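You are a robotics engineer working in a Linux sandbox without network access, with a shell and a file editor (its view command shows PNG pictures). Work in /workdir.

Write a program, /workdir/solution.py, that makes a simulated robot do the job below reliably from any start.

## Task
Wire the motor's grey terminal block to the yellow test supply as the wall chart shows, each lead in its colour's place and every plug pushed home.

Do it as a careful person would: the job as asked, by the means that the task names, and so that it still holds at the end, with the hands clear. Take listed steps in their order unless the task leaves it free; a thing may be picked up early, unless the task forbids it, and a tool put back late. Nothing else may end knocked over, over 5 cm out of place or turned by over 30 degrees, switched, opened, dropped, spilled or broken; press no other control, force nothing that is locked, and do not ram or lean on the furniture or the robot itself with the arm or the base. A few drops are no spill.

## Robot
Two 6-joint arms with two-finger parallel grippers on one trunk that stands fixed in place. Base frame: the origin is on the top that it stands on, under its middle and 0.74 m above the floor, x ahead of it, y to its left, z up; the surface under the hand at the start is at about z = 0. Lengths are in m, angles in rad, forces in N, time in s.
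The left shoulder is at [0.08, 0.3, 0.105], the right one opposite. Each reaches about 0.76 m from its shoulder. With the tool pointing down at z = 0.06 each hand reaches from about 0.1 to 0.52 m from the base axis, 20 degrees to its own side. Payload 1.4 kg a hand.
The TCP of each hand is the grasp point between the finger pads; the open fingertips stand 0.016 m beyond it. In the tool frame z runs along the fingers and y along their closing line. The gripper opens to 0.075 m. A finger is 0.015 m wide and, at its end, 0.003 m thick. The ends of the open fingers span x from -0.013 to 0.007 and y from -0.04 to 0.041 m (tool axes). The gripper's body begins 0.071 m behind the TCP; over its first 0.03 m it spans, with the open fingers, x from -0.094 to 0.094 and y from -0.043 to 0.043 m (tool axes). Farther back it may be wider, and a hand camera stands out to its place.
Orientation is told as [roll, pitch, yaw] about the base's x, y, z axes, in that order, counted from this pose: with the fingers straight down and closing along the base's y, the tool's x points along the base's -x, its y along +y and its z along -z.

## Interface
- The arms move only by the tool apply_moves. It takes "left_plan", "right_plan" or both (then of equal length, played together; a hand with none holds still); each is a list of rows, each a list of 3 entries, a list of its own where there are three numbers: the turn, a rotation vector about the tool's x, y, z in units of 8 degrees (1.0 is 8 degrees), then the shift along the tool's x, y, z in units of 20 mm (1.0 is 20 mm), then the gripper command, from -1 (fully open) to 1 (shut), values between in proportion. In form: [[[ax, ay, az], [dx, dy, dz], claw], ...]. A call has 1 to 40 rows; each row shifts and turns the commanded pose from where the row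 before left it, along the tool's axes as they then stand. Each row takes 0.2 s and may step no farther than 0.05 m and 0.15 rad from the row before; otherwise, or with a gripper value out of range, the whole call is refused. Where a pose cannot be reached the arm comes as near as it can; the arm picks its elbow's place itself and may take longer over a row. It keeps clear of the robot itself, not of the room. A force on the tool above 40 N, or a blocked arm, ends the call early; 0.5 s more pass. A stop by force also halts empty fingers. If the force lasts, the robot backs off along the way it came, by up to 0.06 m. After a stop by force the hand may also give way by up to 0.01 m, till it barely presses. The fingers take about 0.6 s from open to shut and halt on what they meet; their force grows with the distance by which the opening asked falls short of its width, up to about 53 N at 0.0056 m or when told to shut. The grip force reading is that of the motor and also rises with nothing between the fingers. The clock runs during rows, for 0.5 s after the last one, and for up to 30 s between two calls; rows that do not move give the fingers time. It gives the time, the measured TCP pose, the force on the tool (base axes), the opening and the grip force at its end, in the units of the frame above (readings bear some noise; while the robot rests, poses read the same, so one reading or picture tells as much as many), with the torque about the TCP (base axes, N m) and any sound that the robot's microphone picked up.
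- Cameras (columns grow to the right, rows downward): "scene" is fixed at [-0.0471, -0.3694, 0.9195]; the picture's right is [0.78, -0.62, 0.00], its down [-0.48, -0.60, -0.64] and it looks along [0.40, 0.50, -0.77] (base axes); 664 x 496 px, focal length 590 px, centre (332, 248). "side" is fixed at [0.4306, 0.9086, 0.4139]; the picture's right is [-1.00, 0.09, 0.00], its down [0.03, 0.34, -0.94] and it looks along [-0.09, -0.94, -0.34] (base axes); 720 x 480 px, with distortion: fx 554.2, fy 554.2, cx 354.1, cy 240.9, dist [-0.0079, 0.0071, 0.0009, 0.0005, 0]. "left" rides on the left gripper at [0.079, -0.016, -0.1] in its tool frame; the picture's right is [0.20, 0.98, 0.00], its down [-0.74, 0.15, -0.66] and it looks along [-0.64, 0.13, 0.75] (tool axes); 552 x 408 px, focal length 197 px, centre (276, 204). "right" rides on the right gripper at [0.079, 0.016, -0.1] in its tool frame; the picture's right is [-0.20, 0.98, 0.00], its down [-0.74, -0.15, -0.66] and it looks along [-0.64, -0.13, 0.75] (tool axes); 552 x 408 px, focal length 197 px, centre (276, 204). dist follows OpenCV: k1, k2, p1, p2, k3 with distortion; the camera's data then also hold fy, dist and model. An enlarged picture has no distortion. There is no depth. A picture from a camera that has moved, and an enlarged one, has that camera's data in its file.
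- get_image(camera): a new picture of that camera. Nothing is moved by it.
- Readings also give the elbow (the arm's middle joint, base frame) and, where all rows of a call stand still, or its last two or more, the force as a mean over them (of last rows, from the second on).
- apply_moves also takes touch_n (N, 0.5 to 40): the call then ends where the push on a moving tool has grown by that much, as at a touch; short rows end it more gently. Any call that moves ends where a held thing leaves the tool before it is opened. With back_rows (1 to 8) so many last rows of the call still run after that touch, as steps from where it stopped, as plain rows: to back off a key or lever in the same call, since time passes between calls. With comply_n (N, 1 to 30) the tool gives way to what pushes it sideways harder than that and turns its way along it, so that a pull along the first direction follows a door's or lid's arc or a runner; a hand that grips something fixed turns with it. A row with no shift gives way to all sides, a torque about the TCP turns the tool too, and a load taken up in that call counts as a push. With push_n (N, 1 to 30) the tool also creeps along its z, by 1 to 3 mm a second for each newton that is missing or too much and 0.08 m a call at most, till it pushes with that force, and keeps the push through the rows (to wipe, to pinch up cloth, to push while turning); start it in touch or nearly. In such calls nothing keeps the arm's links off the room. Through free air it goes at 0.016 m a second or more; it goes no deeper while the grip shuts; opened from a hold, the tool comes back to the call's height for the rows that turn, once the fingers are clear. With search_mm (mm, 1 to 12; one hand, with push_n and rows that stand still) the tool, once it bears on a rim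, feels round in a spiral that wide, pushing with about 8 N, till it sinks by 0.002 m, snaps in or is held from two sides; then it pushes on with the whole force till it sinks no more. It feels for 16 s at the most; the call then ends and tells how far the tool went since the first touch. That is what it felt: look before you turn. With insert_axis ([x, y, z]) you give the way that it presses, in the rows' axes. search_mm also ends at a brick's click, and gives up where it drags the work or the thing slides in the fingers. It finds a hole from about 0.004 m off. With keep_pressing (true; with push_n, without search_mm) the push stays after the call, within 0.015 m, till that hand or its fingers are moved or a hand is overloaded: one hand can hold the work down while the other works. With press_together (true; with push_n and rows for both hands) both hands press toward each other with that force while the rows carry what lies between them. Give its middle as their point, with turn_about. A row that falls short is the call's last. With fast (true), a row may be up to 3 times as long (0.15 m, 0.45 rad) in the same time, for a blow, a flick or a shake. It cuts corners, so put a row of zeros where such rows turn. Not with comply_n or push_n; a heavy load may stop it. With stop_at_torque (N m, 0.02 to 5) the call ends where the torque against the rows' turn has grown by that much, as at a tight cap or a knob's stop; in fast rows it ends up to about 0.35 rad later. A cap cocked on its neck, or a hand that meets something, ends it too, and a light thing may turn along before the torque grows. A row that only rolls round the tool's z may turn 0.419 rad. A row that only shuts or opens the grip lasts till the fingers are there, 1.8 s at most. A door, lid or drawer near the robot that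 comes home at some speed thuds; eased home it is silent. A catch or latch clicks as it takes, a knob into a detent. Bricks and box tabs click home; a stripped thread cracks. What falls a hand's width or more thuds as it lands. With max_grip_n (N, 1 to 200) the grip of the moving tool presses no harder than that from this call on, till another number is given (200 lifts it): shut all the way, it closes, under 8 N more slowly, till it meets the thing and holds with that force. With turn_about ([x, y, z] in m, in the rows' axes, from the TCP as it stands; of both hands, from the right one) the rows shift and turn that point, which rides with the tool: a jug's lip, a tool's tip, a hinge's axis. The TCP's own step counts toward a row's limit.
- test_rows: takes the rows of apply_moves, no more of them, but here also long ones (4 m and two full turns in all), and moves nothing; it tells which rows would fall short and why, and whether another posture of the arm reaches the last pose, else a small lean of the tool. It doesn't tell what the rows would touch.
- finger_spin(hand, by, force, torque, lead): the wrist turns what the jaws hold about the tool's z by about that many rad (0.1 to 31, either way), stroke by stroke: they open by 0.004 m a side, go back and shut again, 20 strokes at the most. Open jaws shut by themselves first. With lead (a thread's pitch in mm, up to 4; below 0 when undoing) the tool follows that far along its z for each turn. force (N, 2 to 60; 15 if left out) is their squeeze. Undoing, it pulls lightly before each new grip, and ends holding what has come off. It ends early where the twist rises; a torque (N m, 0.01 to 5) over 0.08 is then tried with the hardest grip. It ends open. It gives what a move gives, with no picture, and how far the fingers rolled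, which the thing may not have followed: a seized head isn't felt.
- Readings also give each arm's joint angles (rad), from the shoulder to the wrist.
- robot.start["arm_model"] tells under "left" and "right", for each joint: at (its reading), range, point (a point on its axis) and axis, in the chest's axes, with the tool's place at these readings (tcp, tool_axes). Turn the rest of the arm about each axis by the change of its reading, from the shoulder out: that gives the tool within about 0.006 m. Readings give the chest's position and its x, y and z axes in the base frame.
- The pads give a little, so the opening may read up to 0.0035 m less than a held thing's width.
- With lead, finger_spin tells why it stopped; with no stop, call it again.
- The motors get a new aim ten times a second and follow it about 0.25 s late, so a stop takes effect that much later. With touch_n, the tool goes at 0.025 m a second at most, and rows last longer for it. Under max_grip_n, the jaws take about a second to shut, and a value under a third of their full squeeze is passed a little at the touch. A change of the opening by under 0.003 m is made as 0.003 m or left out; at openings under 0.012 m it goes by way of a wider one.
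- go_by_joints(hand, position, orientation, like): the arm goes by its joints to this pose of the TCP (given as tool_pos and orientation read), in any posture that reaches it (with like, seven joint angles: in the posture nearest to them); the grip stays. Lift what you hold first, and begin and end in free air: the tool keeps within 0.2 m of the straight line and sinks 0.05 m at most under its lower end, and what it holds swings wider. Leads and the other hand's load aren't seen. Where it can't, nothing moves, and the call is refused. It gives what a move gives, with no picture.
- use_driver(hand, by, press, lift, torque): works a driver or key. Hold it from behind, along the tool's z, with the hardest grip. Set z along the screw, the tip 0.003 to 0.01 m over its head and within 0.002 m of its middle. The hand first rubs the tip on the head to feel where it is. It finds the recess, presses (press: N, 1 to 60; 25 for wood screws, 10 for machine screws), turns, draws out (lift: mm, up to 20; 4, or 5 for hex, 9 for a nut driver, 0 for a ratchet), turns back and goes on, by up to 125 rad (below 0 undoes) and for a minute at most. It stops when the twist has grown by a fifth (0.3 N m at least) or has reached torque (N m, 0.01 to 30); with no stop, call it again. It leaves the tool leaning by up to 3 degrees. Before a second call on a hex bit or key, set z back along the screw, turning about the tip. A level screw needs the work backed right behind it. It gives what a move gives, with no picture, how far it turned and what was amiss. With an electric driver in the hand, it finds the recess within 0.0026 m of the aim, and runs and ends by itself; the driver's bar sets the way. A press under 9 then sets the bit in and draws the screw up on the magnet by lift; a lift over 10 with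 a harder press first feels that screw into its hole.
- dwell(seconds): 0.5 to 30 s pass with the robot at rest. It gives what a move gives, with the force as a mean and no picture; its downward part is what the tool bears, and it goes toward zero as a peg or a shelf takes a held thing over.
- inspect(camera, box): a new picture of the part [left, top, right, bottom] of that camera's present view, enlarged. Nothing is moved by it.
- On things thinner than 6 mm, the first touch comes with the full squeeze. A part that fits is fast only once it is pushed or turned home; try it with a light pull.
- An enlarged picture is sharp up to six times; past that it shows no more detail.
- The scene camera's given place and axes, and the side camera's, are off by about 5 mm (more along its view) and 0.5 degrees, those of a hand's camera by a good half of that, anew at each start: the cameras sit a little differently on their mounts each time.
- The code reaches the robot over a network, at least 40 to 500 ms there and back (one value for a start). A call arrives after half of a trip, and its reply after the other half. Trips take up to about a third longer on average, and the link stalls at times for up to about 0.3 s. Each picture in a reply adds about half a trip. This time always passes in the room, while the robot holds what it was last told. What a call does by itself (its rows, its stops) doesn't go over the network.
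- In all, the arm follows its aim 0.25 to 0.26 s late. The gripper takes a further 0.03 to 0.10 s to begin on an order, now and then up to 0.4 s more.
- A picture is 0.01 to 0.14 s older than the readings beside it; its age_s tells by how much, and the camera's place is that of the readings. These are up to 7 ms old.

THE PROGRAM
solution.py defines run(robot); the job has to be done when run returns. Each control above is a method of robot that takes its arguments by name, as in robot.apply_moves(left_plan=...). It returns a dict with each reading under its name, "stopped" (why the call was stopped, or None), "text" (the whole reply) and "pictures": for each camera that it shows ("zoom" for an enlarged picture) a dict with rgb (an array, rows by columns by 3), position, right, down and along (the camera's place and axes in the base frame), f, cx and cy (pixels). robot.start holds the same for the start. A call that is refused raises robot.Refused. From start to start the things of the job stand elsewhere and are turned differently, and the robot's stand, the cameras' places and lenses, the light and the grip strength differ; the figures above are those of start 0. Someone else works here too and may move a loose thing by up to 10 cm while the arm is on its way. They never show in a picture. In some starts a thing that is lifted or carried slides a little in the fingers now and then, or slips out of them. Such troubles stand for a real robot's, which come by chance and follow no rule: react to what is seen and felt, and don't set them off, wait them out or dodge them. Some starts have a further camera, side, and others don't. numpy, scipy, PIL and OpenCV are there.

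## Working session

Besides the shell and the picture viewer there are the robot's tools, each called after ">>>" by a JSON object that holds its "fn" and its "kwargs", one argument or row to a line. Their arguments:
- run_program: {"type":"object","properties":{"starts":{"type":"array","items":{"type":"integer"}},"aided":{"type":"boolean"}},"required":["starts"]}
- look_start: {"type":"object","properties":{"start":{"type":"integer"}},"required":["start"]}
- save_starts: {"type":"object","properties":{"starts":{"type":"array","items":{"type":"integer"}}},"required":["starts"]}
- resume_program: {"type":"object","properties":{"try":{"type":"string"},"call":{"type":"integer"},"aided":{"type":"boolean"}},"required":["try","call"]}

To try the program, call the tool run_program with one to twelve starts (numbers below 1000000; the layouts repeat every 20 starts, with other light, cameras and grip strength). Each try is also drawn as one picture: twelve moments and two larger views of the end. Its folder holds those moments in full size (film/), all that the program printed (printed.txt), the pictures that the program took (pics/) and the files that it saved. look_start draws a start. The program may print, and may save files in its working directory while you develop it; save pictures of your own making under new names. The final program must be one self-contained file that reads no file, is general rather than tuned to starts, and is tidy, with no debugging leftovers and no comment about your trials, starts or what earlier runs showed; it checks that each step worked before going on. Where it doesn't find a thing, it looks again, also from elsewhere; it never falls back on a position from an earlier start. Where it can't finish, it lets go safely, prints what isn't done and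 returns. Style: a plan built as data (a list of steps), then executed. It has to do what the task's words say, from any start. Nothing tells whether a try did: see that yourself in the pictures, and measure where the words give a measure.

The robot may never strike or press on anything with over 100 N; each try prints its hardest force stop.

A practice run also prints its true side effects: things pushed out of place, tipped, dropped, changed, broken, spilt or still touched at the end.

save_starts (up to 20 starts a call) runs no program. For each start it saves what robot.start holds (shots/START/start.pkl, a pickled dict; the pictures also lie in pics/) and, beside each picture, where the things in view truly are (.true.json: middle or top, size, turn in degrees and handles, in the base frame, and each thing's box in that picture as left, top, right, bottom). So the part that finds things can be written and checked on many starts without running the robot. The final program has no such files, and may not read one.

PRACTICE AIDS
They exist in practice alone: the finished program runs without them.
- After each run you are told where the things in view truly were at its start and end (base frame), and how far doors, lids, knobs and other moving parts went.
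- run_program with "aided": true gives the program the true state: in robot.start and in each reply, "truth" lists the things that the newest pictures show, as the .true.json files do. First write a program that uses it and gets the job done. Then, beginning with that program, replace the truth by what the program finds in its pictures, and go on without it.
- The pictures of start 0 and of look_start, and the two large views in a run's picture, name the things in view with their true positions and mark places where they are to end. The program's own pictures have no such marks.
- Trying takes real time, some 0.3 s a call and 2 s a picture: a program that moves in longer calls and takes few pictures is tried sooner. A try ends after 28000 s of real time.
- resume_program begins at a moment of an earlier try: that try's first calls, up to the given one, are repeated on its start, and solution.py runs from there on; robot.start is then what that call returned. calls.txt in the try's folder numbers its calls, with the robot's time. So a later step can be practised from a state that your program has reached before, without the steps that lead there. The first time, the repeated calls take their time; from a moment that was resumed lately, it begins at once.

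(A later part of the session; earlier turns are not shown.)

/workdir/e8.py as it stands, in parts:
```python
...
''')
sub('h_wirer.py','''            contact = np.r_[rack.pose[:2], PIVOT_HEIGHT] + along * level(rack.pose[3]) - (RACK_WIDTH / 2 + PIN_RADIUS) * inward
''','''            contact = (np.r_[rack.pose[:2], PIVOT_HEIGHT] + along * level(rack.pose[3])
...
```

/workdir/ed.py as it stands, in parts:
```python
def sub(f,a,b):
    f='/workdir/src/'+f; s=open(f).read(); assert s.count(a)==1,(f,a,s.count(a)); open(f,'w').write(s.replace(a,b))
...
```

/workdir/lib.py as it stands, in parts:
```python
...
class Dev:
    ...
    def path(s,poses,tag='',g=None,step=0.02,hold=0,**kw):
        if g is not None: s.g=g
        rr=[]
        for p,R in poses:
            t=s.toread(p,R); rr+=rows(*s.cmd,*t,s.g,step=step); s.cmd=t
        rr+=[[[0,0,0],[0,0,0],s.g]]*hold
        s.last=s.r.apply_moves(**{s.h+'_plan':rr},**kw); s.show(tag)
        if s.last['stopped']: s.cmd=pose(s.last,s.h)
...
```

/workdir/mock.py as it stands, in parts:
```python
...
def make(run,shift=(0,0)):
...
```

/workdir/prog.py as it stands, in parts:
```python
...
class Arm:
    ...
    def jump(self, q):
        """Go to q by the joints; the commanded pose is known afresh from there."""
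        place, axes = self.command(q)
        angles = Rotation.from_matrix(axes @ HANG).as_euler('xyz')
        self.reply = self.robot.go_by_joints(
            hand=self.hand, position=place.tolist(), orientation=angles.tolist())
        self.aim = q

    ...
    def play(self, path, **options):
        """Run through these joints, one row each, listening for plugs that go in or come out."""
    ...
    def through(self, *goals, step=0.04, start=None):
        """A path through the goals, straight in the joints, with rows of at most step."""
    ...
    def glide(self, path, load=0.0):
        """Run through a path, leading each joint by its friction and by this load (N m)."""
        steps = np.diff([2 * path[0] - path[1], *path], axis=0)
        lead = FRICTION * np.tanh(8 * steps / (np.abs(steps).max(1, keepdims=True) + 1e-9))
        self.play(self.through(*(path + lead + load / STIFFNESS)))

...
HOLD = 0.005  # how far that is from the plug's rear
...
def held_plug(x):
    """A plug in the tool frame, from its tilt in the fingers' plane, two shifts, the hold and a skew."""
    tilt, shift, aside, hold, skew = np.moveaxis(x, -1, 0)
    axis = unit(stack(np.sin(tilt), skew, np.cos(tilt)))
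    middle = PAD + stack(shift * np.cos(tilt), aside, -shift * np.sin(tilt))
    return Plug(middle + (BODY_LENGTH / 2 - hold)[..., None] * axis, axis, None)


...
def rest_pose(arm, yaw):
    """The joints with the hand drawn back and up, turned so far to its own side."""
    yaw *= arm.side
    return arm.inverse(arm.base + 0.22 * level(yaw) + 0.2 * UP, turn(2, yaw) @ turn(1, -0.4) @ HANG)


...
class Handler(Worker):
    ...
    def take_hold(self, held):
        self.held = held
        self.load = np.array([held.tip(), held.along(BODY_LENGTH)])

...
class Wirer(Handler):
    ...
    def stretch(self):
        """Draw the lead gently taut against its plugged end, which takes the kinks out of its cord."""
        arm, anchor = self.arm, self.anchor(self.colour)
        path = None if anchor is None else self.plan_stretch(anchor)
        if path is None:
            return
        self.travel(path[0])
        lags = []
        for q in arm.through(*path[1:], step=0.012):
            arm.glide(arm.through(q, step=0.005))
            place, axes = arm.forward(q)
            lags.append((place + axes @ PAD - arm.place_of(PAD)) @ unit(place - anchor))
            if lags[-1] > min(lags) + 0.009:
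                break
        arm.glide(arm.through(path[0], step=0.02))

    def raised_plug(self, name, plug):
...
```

```bash
cd /workdir; cat t26.py | head -40; cat mock.py | head -40
```

```text
"""is there a stretch for each anchor?"""
import sys,pickle,harness,time
from prog import *
for run in sys.argv[1:]:
    calls=harness.load('runs/'+run); S=pickle.load(open('runs/%s/state.pkl'%run,'rb'))
    class Rb:
        start=calls[0][2]
        def dwell(s,**k): return s.start
        def go_by_joints(s,**k): return s.start
    w=Wirer(Rb(),'left'); w.arm.errors=S['err']; w.arm.opening=0
    w.bench.supply.pose,w.bench.block.pose=S['rows'][:2]
    for p in S['rows'][2:]:
        r=Row(4,RACK_PITCH,RACK_TOP,RACK_HOLE); r.pose=p; w.bench.racks.append(r)
    print(run,S['rows'][1].round(2))
    for n in SOCKETS:
        w.bench.plugged={k:'x' for k in SOCKETS}; line=n; t=time.process_time()
        for tilt in (0.26,):
          for b in (0,90,180,270):
            w.take_hold(held_plug(np.array([tilt,0,0,HOLD,0]))); y=np.array([0,1.,0]); w.boss=np.cos(np.radians(b))*y+np.sin(np.radians(b))*np.cross(y,w.held.axis)
            a=w.bench.socket(n)+0.011*UP; q=w.plan_stretch(a)
            if q is None: line+=' | NONE'; continue
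            p,ax=w.arm.forward(q[-1]); way=unit(p-a)
            line+=' | h%4.0f e%2.0f off%3.0f p%4.1f m%.2f'%(np.degrees(heading(way)),np.degrees(np.arcsin(way[2])),np.degrees(np.arccos(-(ax@w.boss)@way)),-(ax@w.held.axis)@way,w.arm.margin(q).min())
        print(line,'%.1fs'%((time.process_time()-t)/4))
"""kinematic stand-in for the robot, for the planning parts"""
import harness,pickle,numpy as np
from prog import *
class Mock:
    class Refused(Exception): pass
    def __init__(s,start):
        s.start=start; s.P=np.array(start['left_tool_pos']); s.A=Rotation.from_euler('xyz',start['left_orientation']).as_matrix()@HANG; s.t=0; s.n=0; s.w=0.012
    def reply(s):
        s.n+=1
        return dict(t=s.t,left_tool_pos=s.P,left_orientation=Rotation.from_matrix(s.A@HANG).as_euler('xyz'),stopped=None,text='',left_grip_width=s.w,left_gripper_force=9)
    def dwell(s,seconds): return s.reply()
    def go_by_joints(s,hand,position,orientation,**k):
        s.P=np.array(position); s.A=Rotation.from_euler('xyz',orientation).as_matrix()@HANG; return s.reply()
    def apply_moves(s,left_plan,**k):
        for a,d,g in left_plan:
            if np.linalg.norm(d)*0.02>0.05 or np.linalg.norm(a)*np.radians(8)>0.15: raise s.Refused('row too long')
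        for a,d,g in left_plan:
            s.P=s.P+s.A@np.array(d)*0.02; s.A=s.A@from_vector(np.array(a)*np.radians(8)); s.t+=.2
        s.t+=.7
        return s.reply()
def make(run,shift=(0,0)):
    st=pickle.load(open('runs/%s/state.pkl'%run,'rb')); start=pickle.load(open('runs/%s/calls.pkl'%run,'rb'))[2]
    w=Wirer(Mock(start),'left'); b=w.bench; rows=[p+np.r_[shift,0,0] for p in st['rows']]
    b.supply.pose,b.block.pose=rows[:2]
    for p in rows[2:4]:
        r=Row(4,RACK_PITCH,RACK_TOP,RACK_HOLE); r.pose=p; r.proven=True; b.racks.append(r)
    w.leads={c:np.zeros((0,3)) for c in COLOURS}; w.guesses={c:[] for c in COLOURS}; w.white=st['white']
    return w
```

```bash
cd /workdir; sed -n '376,428p' runs/033_start62/calls.txt | awk '{printf "%s:%s%s ", $1,$2,($4=="inspect"?"*":"")}'; echo; echo; sed -n '1640,1680p' runs/033_start71/calls.txt | awk '{printf "%s:%s%s ", $1,$2,($4=="inspect"?"*":($4=="go_by_joints"?"J":""))}'; echo;  sed -n '1590,1625p' runs/033_start71/calls.txt | awk '{printf "%s:%s%s ", $1,$2,($4=="inspect"?"*":($4=="go_by_joints"?"J":""))}'; echo
cat > t28.py <<'E'
import glob,os,cv2,numpy as np
def sheet(run,ids,cols=5,size=(260,200),gamma=0.7):
    fs=sorted(glob.glob('runs/%s/pics/*_zoom.png'%run),key=lambda p:int(os.path.basename(p).split('_')[0]))
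    ims=[]
    for i in ids:
        im=cv2.resize(cv2.imread(fs[i]),size); im=(255*(im/255.)**gamma).astype(np.uint8); cv2.putText(im,str(i),(4,18),0,0.6,(0,0,255),2); ims.append(im)
    while len(ims)%cols: ims.append(0*ims[0])
    cv2.imwrite('v/a.png',np.vstack([np.hstack(ims[k:k+cols]) for k in range(0,len(ims),cols)]))
def pic_before(run,call):
    return sum(l.split()[3]=='inspect' for l in list(open('runs/%s/calls.txt'%run))[:call])
E
python3 -c "
import t28
print([t28.pic_before('033_start71',c) for c in (1611,1665,1676)])
t28.sheet('033_start62',range(98,118))"
```

```text
376:590.0 377:591.8 378:592.1* 379:594.7 380:595.7 381:596.7 382:598.5 383:599.5 384:600.9 385:602.7 386:603.9 387:605.5 388:607.2 389:608.9 390:610.5 391:612.1 392:613.5 393:614.9 394:616.1 395:617.3 396:618.5 397:619.7 398:621.1 399:622.4 400:623.6 401:624.8 402:626.2 403:627.4 404:628.6 405:629.8 406:631.1 407:632.3 408:633.5 409:634.7 410:635.9 411:637.1 412:638.3 413:639.5 414:640.7 415:641.9 416:643.8 417:645.3 418:647.0 419:648.6 420:650.4 421:651.5 422:652.8 423:654.4 424:655.8 425:660.0 426:660.4* 427:663.9 428:664.2* 

1640:2019.5 1641:2021.9 1642:2021.9* 1643:2027.6 1644:2027.7* 1645:2033.3 1646:2033.4* 1647:2034.8 1648:2036.4 1649:2037.8 1650:2038.1* 1651:2040.3 1652:2042.5 1653:2043.3 1654:2044.8 1655:2045.6 1656:2046.4 1657:2047.2 1658:2048.0 1659:2048.7 1660:2049.5 1661:2050.3 1662:2051.1 1663:2052.4 1664:2053.6 1665:2054.4J 1666:2055.2 1667:2056.3 1668:2058.5 1669:2059.7 1670:2062.1 1671:2062.2* 1672:2067.8 1673:2067.9* 1674:2073.5 1675:2073.6* 1676:2074.6J 1677:2075.6 1678:2078.0 1679:2078.1* 1680:2078.2* 
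1590:1962.8 1591:1962.9* 1592:1965.4 1593:1965.4* 1594:1966.6 1595:1969.0 1596:1969.1* 1597:1971.5 1598:1971.6* 1599:1972.8 1600:1975.3 1601:1975.3* 1602:1977.8 1603:1977.8* 1604:1979.0 1605:1981.8 1606:1981.9* 1607:1986.0 1608:1986.0* 1609:1987.7 1610:1987.8* 1611:1988.8J 1612:1989.7 1613:1992.9 1614:1993.0* 1615:1993.1* 1616:1994.7 1617:1994.8* 1618:1994.9* 1619:2000.5 1620:2000.6* 1621:2000.7* 1622:2002.3 1623:2002.4* 1624:2002.5* 1625:2004.9 
[413, 435, 438]
```

View /workdir/v/a.png

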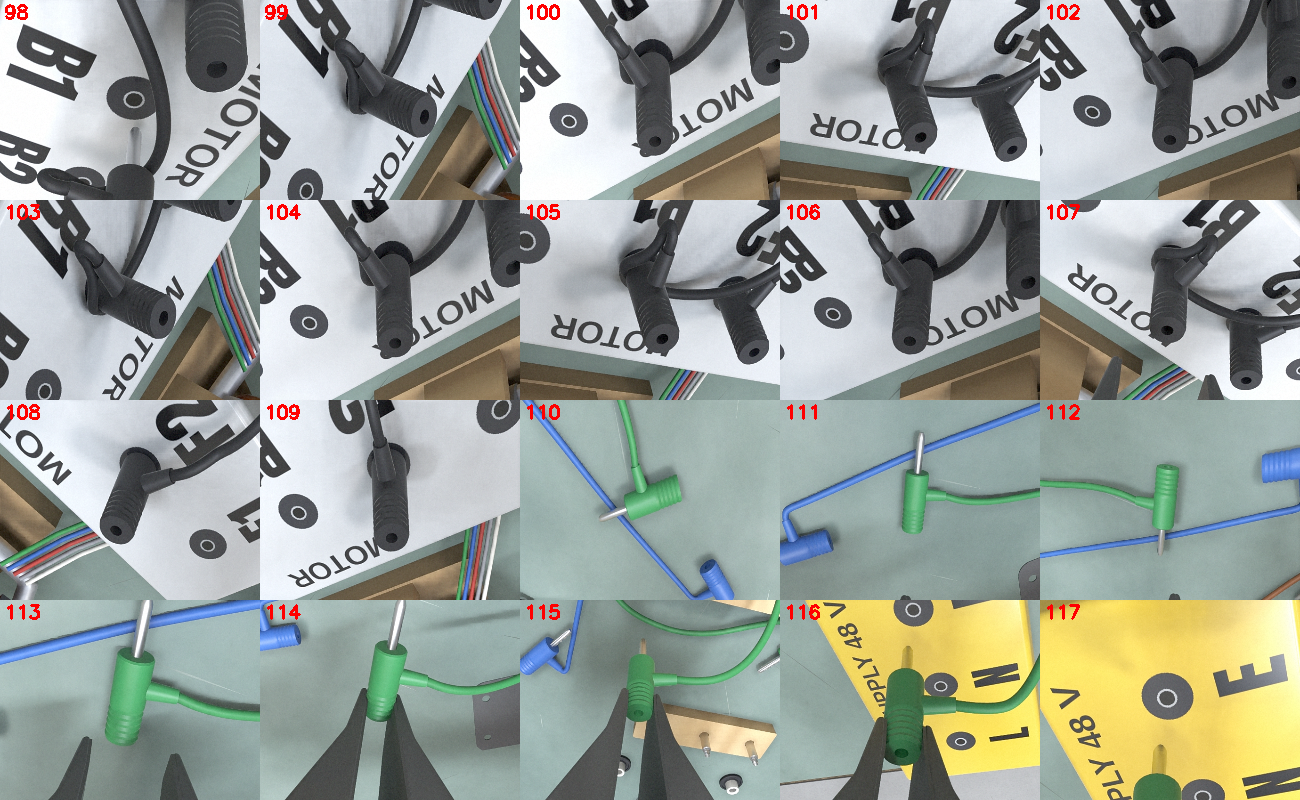

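```bash
cd /workdir; python3 -c "
import t28
t28.sheet('033_start71',[409,410,411,412,431,432,433,434,435,436,437,454,455,456,457,458],cols=4,size=(320,240))"
```

```text
(no output)
```

View /workdir/v/a.png

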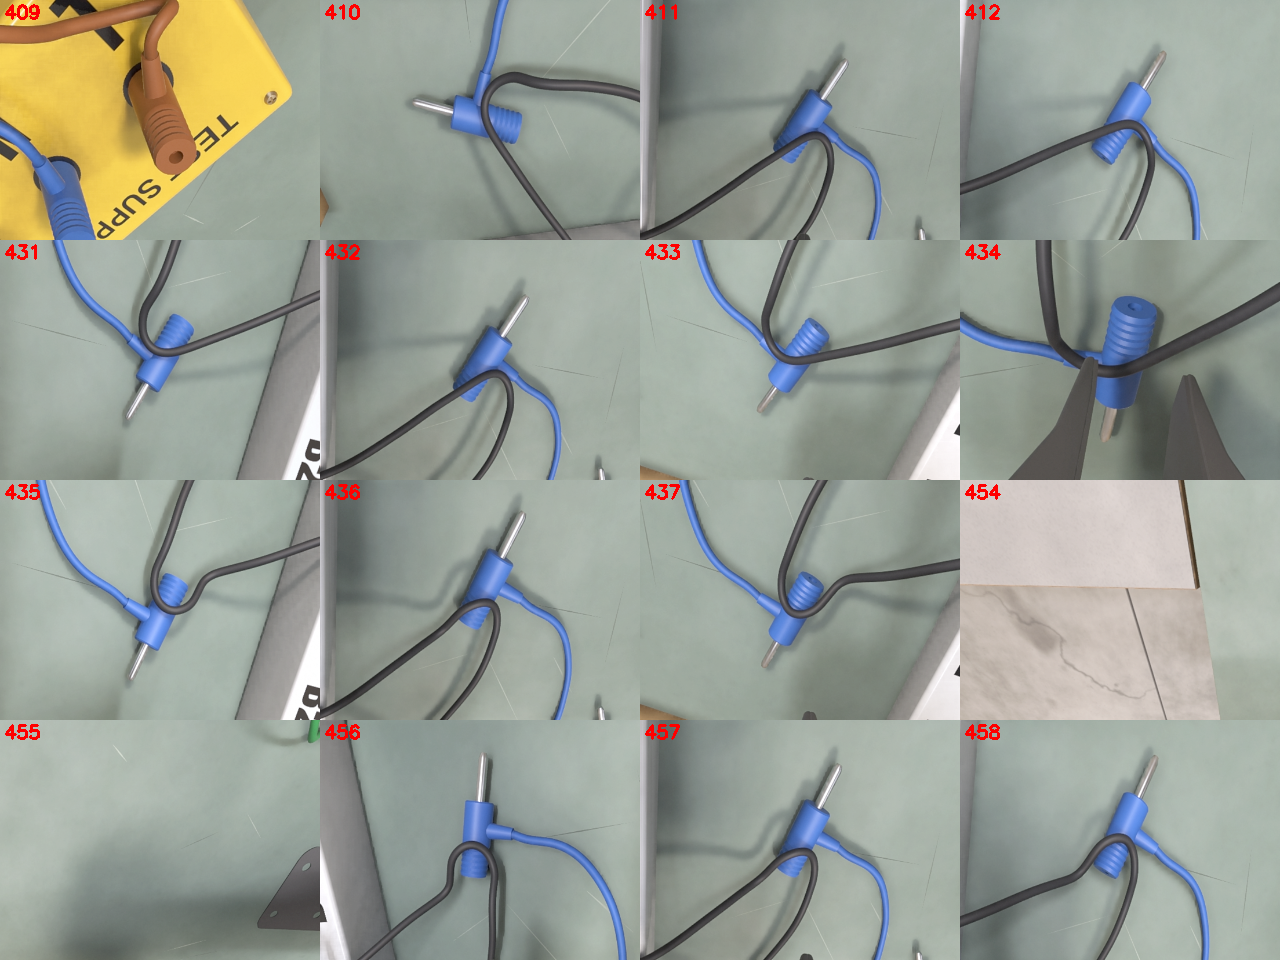

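```bash
cd /workdir; cat > t29.py <<'E'
"""stretch on a mock arm, for every anchor and boss side"""
import mock
from mock import *
bad=n=0
for run in ('031_start52','031_start58','031_start60'):
  for name in ('F2','E','N','F1'):
    for b in (0,90,180,270):
        w=mock.make(run); w.arm.opening=0; w.bench.plugged={name:'black'}; w.colour='black'
        w.take_hold(held_plug(np.array([0.26,0,0,HOLD,0]))); y=np.array([0,1.,0]); w.boss=np.cos(np.radians(b))*y+np.sin(np.radians(b))*np.cross(y,w.held.axis)
        w.arm.jump(rest_pose(w.arm,0)); n+=1
        try: w.stretch()
        except Exception as e: bad+=1; print(run,name,b,repr(e))
print(bad,'of',n)
E
echo before; python3 t29.py | tail -4
cat > e9.py <<'E'
from ed import *
sub('h_wirer.py','''        lags = []
        for q in arm.through(*path[1:], step=0.012):
            arm.glide(arm.through(q, step=0.005))
''','''        lags, way = [], arm.through(*path[1:], step=0.012)
        for before, q in zip([path[0], *way], way):
            arm.glide(np.linspace(before, q, 4)[1:])
''')
sub('h_wirer.py','''        arm.glide(arm.through(path[0], step=0.02))
''','''        arm.play(arm.through(path[0], step=0.02))
''')
E
python3 e9.py; bash mk.sh; echo after; python3 t29.py | tail -4; grep -n "glide(" prog.py; python3 lint.py
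```

```text
before
031_start60 E 90 IndexError('list index out of range')
031_start60 N 0 IndexError('list index out of range')
031_start60 F1 270 IndexError('list index out of range')
8 of 48
after
0 of 48
306:    def glide(self, path, load=0.0):
975:        self.arm.glide(self.arm.line(q, lift * self.way_up(q) + aside))
1005:        self.arm.glide(path[::-1])
1402:            arm.glide(arm.line(arm.aim, up * ((goal - arm.place_of(PAD))[2] / up[2] + above), step=0.006))
1569:                arm.glide(arm.line(arm.joints(), -max(self.room(arm.joints(), layer=0), 0.002) * UP))
1679:            arm.glide([goal + share * (path[before] - path[after]) for share in (2 / 3, 1 / 3, 0)], force * rates)
1683:        arm.glide(arm.line(arm.joints(), 0.005 * UP - 0.015 * inward))
1766:        arm.glide(arm.line(arm.joints(), (start - arm.place_of(tip)) * [1, 1, 0] + 0.001 * UP))
1769:            arm.glide(arm.line(arm.joints(), 0.016 * way, step=0.008))
1919:            arm.glide(np.linspace(before, q, 4)[1:])
unused ['run']
attrs stored only set()
through undefined {'step', 'start'}
2026 lines; longest 120 0 over 120
```

```bash
cd /workdir; cp prog.py solution.py; rm -rf src_034; cp -r src src_034; cp prog.py final_034.py; python3 -c "import solution"
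```

```text
(no output)
```

>>> {"fn": "run_program", "kwargs": {
  "starts": [72,73,74,75,76,77,78,79,80,81]
}}

```text
start 72: the program ran to its end; ended at 1711 s after 1134 calls; force stops 0; side effects: none; picture: runs/034_start72/film.png
truly, at the start (base frame, m): black lead middle [0.328, 0.158, 0.005]; black plug middle [0.421, 0.165, 0.007], turned 73.0 degrees; black plug middle [0.379, 0.16, 0.006], turned -120.0 degrees; green lead middle [0.237, 0.21, 0.016]; green plug middle [0.253, 0.395, 0.011], turned 108.0 degrees; green plug middle [0.299, 0.035, 0.011], turned 95.0 degrees; brown lead middle [0.271, 0.055, 0.011]; brown plug middle [0.223, 0.249, 0.012], turned -52.0 degrees; brown plug middle [0.296, -0.149, 0.005], turned 131.0 degrees; blue lead middle [0.197, 0.148, 0.003]; blue plug middle [0.131, 0.232, 0.007], turned 85.0 degrees; blue plug middle [0.108, -0.009, 0.007], turned 26.0 degrees; inlet filter middle [0.415, -0.25, 0.014], turned -90.0 degrees; valve diaphragm middle [0.35, -0.275, 0.007], turned 90.0 degrees; valve plunger middle [0.337, -0.21, 0.019], turned 90.0 degrees; valve plunger middle [0.295, -0.21, 0.019], turned 90.0 degrees
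truly, at the end (base frame, m): black lead middle [0.349, 0.116, 0.035]; black plug middle [0.414, 0.035, 0.047], turned 105.0 degrees; black plug middle [0.412, 0.076, 0.048], turned 122.0 degrees; green lead middle [0.351, 0.12, 0.043]; green plug middle [0.416, 0.238, 0.062], turned 76.0 degrees; green plug middle [0.41, -0.055, 0.047], turned -169.0 degrees; brown lead middle [0.339, 0.193, 0.038]; brown plug middle [0.414, 0.322, 0.062], turned 106.0 degrees; brown plug middle [0.41, 0.113, 0.047], turned -165.0 degrees; blue lead middle [0.366, 0.166, 0.051]; blue plug middle [0.413, -0.008, 0.047], turned 111.0 degrees; blue plug middle [0.411, 0.274, 0.062], turned -163.0 degrees; valve diaphragm middle [0.35, -0.275, 0.007], turned 90.0 degrees; valve plunger middle [0.295, -0.21, 0.019], turned 90.0 degrees; valve plunger middle [0.337, -0.21, 0.019], turned 90.0 degrees; inlet filter middle [0.415, -0.25, 0.014], turned -90.0 degrees
The black lead to F2: the plug is not seen in the fingers
The black lead to B1: the hand is held back

start 73: the program ran to its end; ended at 1894 s after 1248 calls; force stops 0; side effects: none; picture: runs/034_start73/film.png
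truly, at the start (base frame, m): black lead middle [0.207, 0.276, 0.01]; black plug middle [0.199, 0.481, 0.007], turned -12.0 degrees; black plug middle [0.19, 0.096, 0.007], turned -84.0 degrees; green lead middle [0.229, 0.146, 0.011]; green plug middle [0.138, 0.304, 0.006], turned 177.0 degrees; green plug middle [0.333, -0.028, 0.008], turned 66.0 degrees; brown lead middle [0.151, 0.242, 0.011]; brown plug middle [0.127, 0.409, 0.007], turned -126.0 degrees; brown plug middle [0.057, 0.133, 0.007], turned 36.0 degrees; blue lead middle [0.328, 0.324, 0.003]; blue plug middle [0.318, 0.49, 0.007], turned 64.0 degrees; blue plug middle [0.314, 0.106, 0.006], turned 112.0 degrees; valve diaphragm middle [0.35, -0.175, 0.007], turned 90.0 degrees; inlet filter middle [0.415, -0.15, 0.014], turned -90.0 degrees; valve leaflet middle [0.594, -0.335, 0.133], turned -90.0 degrees; valve diaphragm middle [0.29, -0.175, 0.007], turned 90.0 degrees
truly, at the end (base frame, m): black lead middle [0.351, 0.214, 0.043]; black plug middle [0.412, 0.134, 0.047], turned 129.0 degrees; black plug middle [0.411, 0.173, 0.047], turned 165.0 degrees; green lead middle [0.348, 0.193, 0.032]; green plug middle [0.411, 0.335, 0.062], turned 159.0 degrees; green plug middle [0.414, 0.051, 0.047], turned 95.0 degrees; brown lead middle [0.351, 0.347, 0.047]; brown plug middle [0.412, 0.42, 0.062], turned 134.0 degrees; brown plug middle [0.41, 0.214, 0.047], turned 178.0 degrees; blue lead middle [0.372, 0.264, 0.062]; blue plug middle [0.41, 0.374, 0.062], turned -166.0 degrees; blue plug middle [0.411, 0.09, 0.047], turned 150.0 degrees; valve diaphragm middle [0.23, -0.175, 0.007], turned 90.0 degrees; valve diaphragm middle [0.29, -0.175, 0.007], turned 90.0 degrees; valve diaphragm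 middle [0.35, -0.175, 0.007], turned 90.0 degrees; valve plunger middle [0.253, -0.11, 0.019], turned 90.0 degrees
The brown lead to L: the arm stopped: out of reach
The brown lead to L: the arm stopped: out of reach

start 74: the program ran to its end; ended at 1704 s after 1178 calls; force stops 1, the hardest at 40 N; side effects: none; picture: runs/034_start74/film.png
truly, at the start (base frame, m): black lead middle [0.14, 0.161, 0.004]; black plug middle [0.157, 0.34, 0.005], turned 155.0 degrees; black plug middle [0.117, -0.02, 0.008], turned -16.0 degrees; green lead middle [0.234, 0.214, 0.011]; green plug middle [0.242, 0.386, 0.007], turned 36.0 degrees; green plug middle [0.232, 0.007, 0.006], turned 158.0 degrees; brown lead middle [0.225, 0.119, 0.006]; brown plug middle [0.172, 0.256, 0.007], turned -44.0 degrees; brown plug middle [0.152, 0.126, 0.009], turned -103.0 degrees; blue lead middle [0.352, 0.017, 0.01]; blue plug middle [0.388, 0.18, 0.014], turned 55.0 degrees; blue plug middle [0.371, -0.169, 0.007], turned -179.0 degrees; inlet filter middle [0.415, -0.25, 0.014], turned -90.0 degrees; valve diaphragm middle [0.35, -0.275, 0.007], turned 90.0 degrees; valve plunger middle [0.337, -0.21, 0.019], turned 90.0 degrees; valve diaphragm middle [0.29, -0.275, 0.007], turned 90.0 degrees
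truly, at the end (base frame, m): black lead middle [0.345, 0.119, 0.037]; black plug middle [0.413, 0.076, 0.047], turned 110.0 degrees; black plug middle [0.413, 0.034, 0.047], turned 111.0 degrees; green lead middle [0.355, 0.092, 0.064]; green plug middle [0.41, -0.053, 0.047], turned 171.0 degrees; green plug middle [0.41, 0.233, 0.062], turned 177.0 degrees; brown lead middle [0.361, 0.221, 0.054]; brown plug middle [0.411, 0.116, 0.047], turned 151.0 degrees; brown plug middle [0.41, 0.318, 0.062], turned 170.0 degrees; blue lead middle [0.362, 0.15, 0.051]; blue plug middle [0.411, -0.014, 0.047], turned -151.0 degrees; blue plug middle [0.411, 0.273, 0.062], turned -150.0 degrees; valve diaphragm middle [0.29, -0.275, 0.007], turned 90.0 degrees; valve diaphragm middle [0.35, -0.275, 0.007], turned 90.0 degrees; valve plunger middle [0.253, -0.21, 0.019], turned 90.0 degrees; valve plunger middle [0.295, -0.21, 0.019], turned 90.0 degrees
The blue lead to B2: the plug is not between the fingers

start 75: the program ran to its end; ended at 1728 s after 1422 calls; force stops 0; side effects: none; picture: runs/034_start75/film.png
truly, at the start (base frame, m): black lead middle [0.179, 0.276, 0.002]; black plug middle [0.189, 0.489, 0.006], turned -134.0 degrees; black plug middle [0.187, 0.092, 0.009], turned -77.0 degrees; green lead middle [0.175, 0.133, 0.008]; green plug middle [0.126, 0.137, 0.007], turned 85.0 degrees; green plug middle [0.135, 0.012, 0.008], turned 156.0 degrees; brown lead middle [0.244, 0.273, 0.006]; brown plug middle [0.118, 0.447, 0.007], turned -31.0 degrees; brown plug middle [0.305, 0.102, 0.007], turned -33.0 degrees; blue lead middle [0.243, 0.158, 0.004]; blue plug middle [0.172, 0.269, 0.006], turned -55.0 degrees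; blue plug middle [0.14, 0.086, 0.007], turned -58.0 degrees; valve diaphragm middle [0.35, -0.175, 0.007], turned 90.0 degrees; inlet filter middle [0.415, -0.15, 0.014], turned -90.0 degrees; valve leaflet middle [0.594, -0.335, 0.133], turned -90.0 degrees; valve diaphragm middle [0.29, -0.175, 0.007], turned 90.0 degrees
truly, at the end (base frame, m): black lead middle [0.371, 0.204, 0.061]; black plug middle [0.412, 0.133, 0.047], turned 133.0 degrees; black plug middle [0.41, 0.173, 0.047], turned 168.0 degrees; green lead middle [0.379, 0.202, 0.065]; green plug middle [0.411, 0.331, 0.062], turned -161.0 degrees; green plug middle [0.417, 0.05, 0.047], turned 63.0 degrees; brown lead middle [0.371, 0.26, 0.066]; brown plug middle [0.412, 0.413, 0.062], turned -122.0 degrees; brown plug middle [0.41, 0.214, 0.047], turned -179.0 degrees; blue lead middle [0.369, 0.224, 0.055]; blue plug middle [0.411, 0.091, 0.047], turned 144.0 degrees; blue plug middle [0.412, 0.371, 0.062], turned -130.0 degrees; valve diaphragm middle [0.23, -0.175, 0.007], turned 90.0 degrees; valve diaphragm middle [0.29, -0.175, 0.007], turned 90.0 degrees; valve diaphragm middle [0.35, -0.175, 0.007], turned 90.0 degrees; valve plunger middle [0.253, -0.11, 0.019], turned 90.0 degrees
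The black lead to B1: the cord cannot be taken

start 76: the program ran to its end; ended at 2850 s after 2051 calls; force stops 0; side effects: none; picture: runs/034_start76/film.png
truly, at the start (base frame, m): black lead middle [0.178, 0.208, 0.005]; black plug middle [0.199, 0.395, 0.007], turned 132.0 degrees; black plug middle [0.187, 0.002, 0.006], turned -163.0 degrees; green lead middle [0.251, 0.119, 0.004]; green plug middle [0.173, 0.301, 0.006], turned -90.0 degrees; green plug middle [0.232, -0.009, 0.006], turned -55.0 degrees; brown lead middle [0.293, 0.2, 0.013]; brown plug middle [0.274, 0.383, 0.007], turned 12.0 degrees; brown plug middle [0.287, 0.006, 0.009], turned 124.0 degrees; blue lead middle [0.329, 0.202, 0.015]; blue plug middle [0.303, 0.384, 0.007], turned -106.0 degrees; blue plug middle [0.318, 0.002, 0.007], turned 92.0 degrees; inlet filter middle [0.415, -0.25, 0.014], turned -90.0 degrees; valve diaphragm middle [0.35, -0.275, 0.007], turned 90.0 degrees; valve plunger middle [0.337, -0.21, 0.019], turned 90.0 degrees; valve diaphragm middle [0.29, -0.275, 0.007], turned 90.0 degrees
truly, at the end (base frame, m): black lead middle [0.373, 0.121, 0.051]; black plug middle [0.411, 0.075, 0.047], turned 149.0 degrees; black plug middle [0.41, 0.029, 0.047], turned -169.0 degrees; green lead middle [0.38, 0.125, 0.057]; green plug middle [0.412, -0.05, 0.047], turned 125.0 degrees; green plug middle [0.411, 0.231, 0.062], turned -157.0 degrees; brown lead middle [0.374, 0.227, 0.075]; brown plug middle [0.41, 0.317, 0.062], turned 175.0 degrees; brown plug middle [0.412, 0.118, 0.047], turned 130.0 degrees; blue lead middle [0.387, 0.149, 0.06]; blue plug middle [0.412, -0.008, 0.047], turned 125.0 degrees; blue plug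 middle [0.412, 0.271, 0.062], turned -125.0 degrees; valve diaphragm middle [0.29, -0.275, 0.007], turned 90.0 degrees; valve diaphragm middle [0.35, -0.275, 0.007], turned 90.0 degrees; valve plunger middle [0.295, -0.21, 0.019], turned 90.0 degrees; valve plunger middle [0.337, -0.21, 0.019], turned 90.0 degrees
The green lead to FR: the plug does not go into the socket
The green lead to FR: the arm stopped: stopped in row 5 (left hand): the held thing left the tool; the commanded pose is now the measured one
The green lead to FR: the plug is not between the fingers

start 77: the program ran to its end; ended at 3684 s after 2146 calls; force stops 0; side effects: none; picture: runs/034_start77/film.png
truly, at the start (base frame, m): black lead middle [0.217, 0.177, 0.01]; black plug middle [0.196, 0.38, 0.007], turned -38.0 degrees; black plug middle [0.2, -0.009, 0.006], turned -16.0 degrees; green lead middle [0.199, 0.03, 0.007]; green plug middle [0.165, 0.155, 0.008], turned 59.0 degrees; brown lead middle [0.215, 0.037, 0.011]; brown plug middle [0.143, 0.245, 0.006], turned -71.0 degrees; brown plug middle [0.273, -0.139, 0.008], turned -86.0 degrees; blue lead middle [0.318, 0.173, 0.01]; blue plug middle [0.31, 0.38, 0.007], turned -37.0 degrees; blue plug middle [0.305, -0.006, 0.007], turned -74.0 degrees; inlet filter middle [0.415, -0.25, 0.014], turned -90.0 degrees; valve diaphragm middle [0.35, -0.275, 0.007], turned 90.0 degrees; valve plunger middle [0.337, -0.21, 0.019], turned 90.0 degrees; valve diaphragm middle [0.29, -0.275, 0.007], turned 90.0 degrees; valve plunger middle [0.295, -0.21, 0.019], turned 90.0 degrees
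truly, at the end (base frame, m): black lead middle [0.358, 0.104, 0.035]; black plug middle [0.41, 0.072, 0.047], turned 175.0 degrees; black plug middle [0.416, 0.034, 0.047], turned 72.0 degrees; green lead middle [0.385, 0.114, 0.057]; green plug middle [0.419, 0.236, 0.062], turned 41.0 degrees; green plug middle [0.412, -0.051, 0.047], turned 135.0 degrees; brown lead middle [0.385, 0.167, 0.064]; brown plug middle [0.412, 0.118, 0.047], turned 122.0 degrees; brown plug middle [0.411, 0.314, 0.062], turned -147.0 degrees; blue lead middle [0.361, 0.113, 0.044]; blue plug middle [0.41, -0.013, 0.047], turned -165.0 degrees; blue plug middle [0.41, 0.276, 0.062], turned 164.0 degrees; valve diaphragm middle [0.23, -0.275, 0.007], turned 90.0 degrees; valve diaphragm middle [0.29, -0.275, 0.007], turned 90.0 degrees; valve diaphragm middle [0.35, -0.275, 0.007], turned 90.0 degrees; valve plunger middle [0.253, -0.21, 0.019], turned 90.0 degrees
The brown lead to F1: the arm stopped: stopped in row 8 (left hand): the held thing left the tool; the commanded pose is now the measured one
The brown lead to L: the plug is not between the fingers
The green lead to FR: the lead is not between the fingers
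The green lead to FR: the plug is not between the fingers
The green lead to FR: the hand is held back

start 78: the program ran to its end; ended at 2725 s after 1680 calls; force stops 0; side effects: none; picture: runs/034_start78/film.png
truly, at the start (base frame, m): black lead middle [0.199, 0.492, 0.006]; black plug middle [0.188, 0.687, 0.006], turned -115.0 degrees; black plug middle [0.204, 0.301, 0.007], turned 70.0 degrees; green lead middle [0.196, 0.397, 0.005]; green plug middle [0.084, 0.505, 0.006], turned -45.0 degrees; green plug middle [0.172, 0.275, 0.007], turned -66.0 degrees; brown lead middle [0.104, 0.521, 0.019]; brown plug middle [0.067, 0.609, 0.006], turned 164.0 degrees; brown plug middle [0.134, 0.388, 0.007], turned 116.0 degrees; blue lead middle [0.337, 0.505, 0.01]; blue plug middle [0.31, 0.681, 0.006], turned -36.0 degrees; blue plug middle [0.317, 0.302, 0.006], turned 79.0 degrees; valve plunger middle [0.337, 0.09, 0.019], turned 90.0 degrees; valve plunger middle [0.295, 0.09, 0.019], turned 90.0 degrees; valve leaflet middle [0.594, -0.135, 0.133], turned -90.0 degrees; inlet filter middle [0.415, 0.05, 0.014], turned -90.0 degrees
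truly, at the end (base frame, m): black lead middle [0.342, 0.35, 0.029]; black plug middle [0.41, 0.373, 0.047], turned 164.0 degrees; black plug middle [0.41, 0.329, 0.047], turned -166.0 degrees; green lead middle [0.342, 0.389, 0.024]; green plug middle [0.412, 0.53, 0.062], turned -135.0 degrees; green plug middle [0.41, 0.245, 0.047], turned -166.0 degrees; brown lead middle [0.374, 0.521, 0.044]; brown plug middle [0.419, 0.619, 0.062], turned 19.0 degrees; brown plug middle [0.41, 0.415, 0.047], turned 169.0 degrees; blue lead middle [0.351, 0.401, 0.049]; blue plug middle [0.414, 0.57, 0.062], turned -102.0 degrees; blue plug middle [0.411, 0.285, 0.047], turned -138.0 degrees; valve plunger middle [0.295, 0.09, 0.019], turned 90.0 degrees; valve plunger middle [0.253, 0.09, 0.019], turned 90.0 degrees; valve plunger middle [0.337, 0.09, 0.019], turned 90.0 degrees; valve diaphragm middle [0.29, 0.025, 0.007], turned 90.0 degrees
The blue lead to B2: the arm stopped: stopped in row 5 (left hand): the held thing left the tool; the commanded pose is now the measured one

start 79: the program ran to its end; ended at 3123 s after 2014 calls; force stops 0; side effects: none; picture: runs/034_start79/film.png
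truly, at the start (base frame, m): black lead middle [0.175, 0.216, 0.014]; black plug middle [0.24, 0.383, 0.005], turned -69.0 degrees; black plug middle [0.141, 0.058, 0.007], turned -161.0 degrees; green lead middle [0.171, 0.128, 0.004]; green plug middle [0.173, 0.313, 0.006], turned 167.0 degrees; green plug middle [0.183, -0.036, 0.006], turned -89.0 degrees; brown lead middle [0.234, 0.145, 0.007]; brown plug middle [0.14, 0.238, 0.006], turned -149.0 degrees; brown plug middle [0.357, 0.049, 0.007], turned -155.0 degrees; blue lead middle [0.274, 0.049, 0.008]; blue plug middle [0.371, 0.166, 0.006], turned -15.0 degrees; blue plug middle [0.166, -0.125, 0.007], turned 101.0 degrees; inlet filter middle [0.415, -0.25, 0.014], turned -90.0 degrees; valve diaphragm middle [0.35, -0.275, 0.007], turned 90.0 degrees; valve plunger middle [0.337, -0.21, 0.019], turned 90.0 degrees; valve diaphragm middle [0.29, -0.275, 0.007], turned 90.0 degrees
truly, at the end (base frame, m): black lead middle [0.39, 0.135, 0.044]; black plug middle [0.411, 0.032, 0.047], turned 159.0 degrees; black plug middle [0.412, 0.076, 0.047], turned 129.0 degrees; green lead middle [0.372, 0.13, 0.054]; green plug middle [0.411, -0.052, 0.047], turned 153.0 degrees; green plug middle [0.41, 0.234, 0.062], turned 168.0 degrees; brown lead middle [0.375, 0.179, 0.062]; brown plug middle [0.412, 0.117, 0.047], turned 137.0 degrees; brown plug middle [0.413, 0.313, 0.062], turned -114.0 degrees; blue lead middle [0.386, 0.116, 0.06]; blue plug middle [0.415, -0.007, 0.047], turned 90.0 degrees; blue plug middle [0.41, 0.275, 0.062], turned -179.0 degrees; valve diaphragm middle [0.23, -0.275, 0.007], turned 90.0 degrees; valve diaphragm middle [0.29, -0.275, 0.007], turned 90.0 degrees; valve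 diaphragm middle [0.35, -0.275, 0.007], turned 90.0 degrees; valve plunger middle [0.337, -0.21, 0.019], turned 90.0 degrees
The green lead to E: the way is out of reach
The brown lead to F1: the plug is not between the fingers
The brown lead to L: the plug is not between the fingers
The brown lead to L: the plug is not seen in the fingers
The blue lead to B2: the plug is not between the fingers
The green lead to FR: the arm stopped: stopped in row 3 (left hand): the held thing left the tool; the commanded pose is now the measured one

start 80: the program ran to its end; ended at 2143 s after 1473 calls; force stops 0; side effects: none; picture: runs/034_start80/film.png
truly, at the start (base frame, m): black lead middle [0.14, 0.167, 0.002]; black plug middle [0.145, 0.347, 0.006], turned 152.0 degrees; black plug middle [0.154, -0.049, 0.006], turned 72.0 degrees; green lead middle [0.156, 0.215, 0.011]; green plug middle [0.22, 0.353, 0.006], turned 112.0 degrees; green plug middle [0.106, 0.017, 0.007], turned 41.0 degrees; brown lead middle [0.244, 0.049, 0.006]; brown plug middle [0.189, 0.211, 0.007], turned -120.0 degrees; brown plug middle [0.185, -0.084, 0.007], turned 36.0 degrees; blue lead middle [0.246, 0.197, 0.005]; blue plug middle [0.298, 0.318, 0.007], turned 35.0 degrees; blue plug middle [0.084, 0.096, 0.007], turned 65.0 degrees; inlet filter middle [0.365, -0.3, 0.014], turned -90.0 degrees; valve diaphragm middle [0.3, -0.325, 0.007], turned 90.0 degrees; valve plunger middle [0.287, -0.26, 0.019], turned 90.0 degrees; valve plunger middle [0.245, -0.26, 0.019], turned 90.0 degrees
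truly, at the end (base frame, m): black lead middle [0.324, 0.089, 0.047]; black plug middle [0.363, 0.026, 0.047], turned 110.0 degrees; black plug middle [0.366, -0.015, 0.047], turned 74.0 degrees; green lead middle [0.318, 0.051, 0.043]; green plug middle [0.361, 0.186, 0.062], turned 145.0 degrees; green plug middle [0.362, -0.1, 0.047], turned 123.0 degrees; brown lead middle [0.324, 0.144, 0.041]; brown plug middle [0.36, 0.266, 0.062], turned -164.0 degrees; brown plug middle [0.361, 0.066, 0.047], turned 155.0 degrees; blue lead middle [0.334, 0.112, 0.058]; blue plug middle [0.361, -0.06, 0.047], turned 152.0 degrees; blue plug middle [0.36, 0.226, 0.062], turned 163.0 degrees; valve diaphragm middle [0.24, -0.325, 0.007], turned 90.0 degrees; valve diaphragm middle [0.18, -0.325, 0.007], turned 90.0 degrees; valve diaphragm middle [0.3, -0.325, 0.007], turned 90.0 degrees; valve plunger middle [0.245, -0.26, 0.019], turned 90.0 degrees
The black lead to F2: the arm stopped: stopped in row 5 (left hand): the held thing left the tool; the commanded pose is now the measured one

start 81: the program ran to its end; ended at 5015 s after 2778 calls; force stops 0; side effects: none; picture: runs/034_start81/film.png
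truly, at the start (base frame, m): black lead middle [0.232, 0.179, 0.006]; black plug middle [0.174, 0.316, 0.007], turned -43.0 degrees; black plug middle [0.173, 0.21, 0.007], turned -87.0 degrees; green lead middle [0.261, 0.178, 0.008]; green plug middle [0.233, 0.381, 0.007], turned -46.0 degrees; green plug middle [0.237, -0.008, 0.006], turned -13.0 degrees; brown lead middle [0.123, -0.04, 0.005]; brown plug middle [0.056, 0.163, 0.006], turned -88.0 degrees; brown plug middle [0.195, -0.179, 0.008], turned -81.0 degrees; blue lead middle [0.273, -0.057, 0.008]; blue plug middle [0.152, -0.03, 0.006], turned 135.0 degrees; blue plug middle [0.401, -0.195, 0.007], turned 179.0 degrees; inlet filter middle [0.415, -0.25, 0.014], turned -90.0 degrees; valve diaphragm middle [0.35, -0.275, 0.007], turned 90.0 degrees; valve plunger middle [0.337, -0.21, 0.019], turned 90.0 degrees; valve diaphragm middle [0.29, -0.275, 0.007], turned 90.0 degrees
truly, at the end (base frame, m): black lead middle [0.347, 0.121, 0.038]; black plug middle [0.411, 0.032, 0.047], turned 157.0 degrees; black plug middle [0.41, 0.072, 0.047], turned 175.0 degrees; green lead middle [0.366, 0.118, 0.061]; green plug middle [0.417, -0.05, 0.047], turned 71.0 degrees; green plug middle [0.41, 0.234, 0.062], turned 169.0 degrees; brown lead middle [0.336, 0.185, 0.049]; brown plug middle [0.411, 0.315, 0.062], turned -156.0 degrees; brown plug middle [0.41, 0.113, 0.047], turned -169.0 degrees; blue lead middle [0.344, 0.135, 0.044]; blue plug middle [0.411, 0.273, 0.062], turned -158.0 degrees; blue plug middle [0.411, -0.01, 0.047], turned 149.0 degrees; valve diaphragm middle [0.23, -0.275, 0.007], turned 90.0 degrees; valve diaphragm middle [0.29, -0.275, 0.007], turned 90.0 degrees;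 valve diaphragm middle [0.35, -0.275, 0.007], turned 90.0 degrees; inlet filter middle [0.415, -0.25, 0.014], turned -90.0 degrees
The brown lead to F1: the arm stopped: out of reach
The brown lead to F1: the arm stopped: out of reach
The brown lead to L: the arm stopped: out of reach
The black lead to F2: the cord cannot be taken
The black lead to F2: the plug is not between the fingers
The green lead to E: the hand is held back
```

```bash
cd /workdir; python3 -c "
import t28,glob
n=len(glob.glob('runs/034_start72/pics/*_zoom.png')); print(n)
t28.sheet('034_start72',range(n-20,n),cols=5,size=(300,222),gamma=0.5)"; for s in 74 81; do echo $s; grep go_by_joints runs/034_start$s/calls.txt | awk '{printf "%s:%s ",$1,$2}'; echo; done
```

```text
287
74
1:1.4 3:3.6 33:53.1 176:266.9 608:871.0 734:1040.8 805:1150.7 863:1240.7 922:1330.3 1031:1484.5 
81
1:1.5 3:4.2 33:61.2 228:378.8 299:510.1 561:960.2 687:1170.7 714:1222.8 878:1484.2 913:1547.1 924:1568.9 992:1698.1 1113:1900.9 1171:2010.9 1331:2301.8 1553:2680.2 1636:2842.0 1748:3057.3 1856:3258.6 1975:3512.5 2054:3666.9 2156:3870.4 2253:4065.1 2349:4254.6 2464:4481.1 
```

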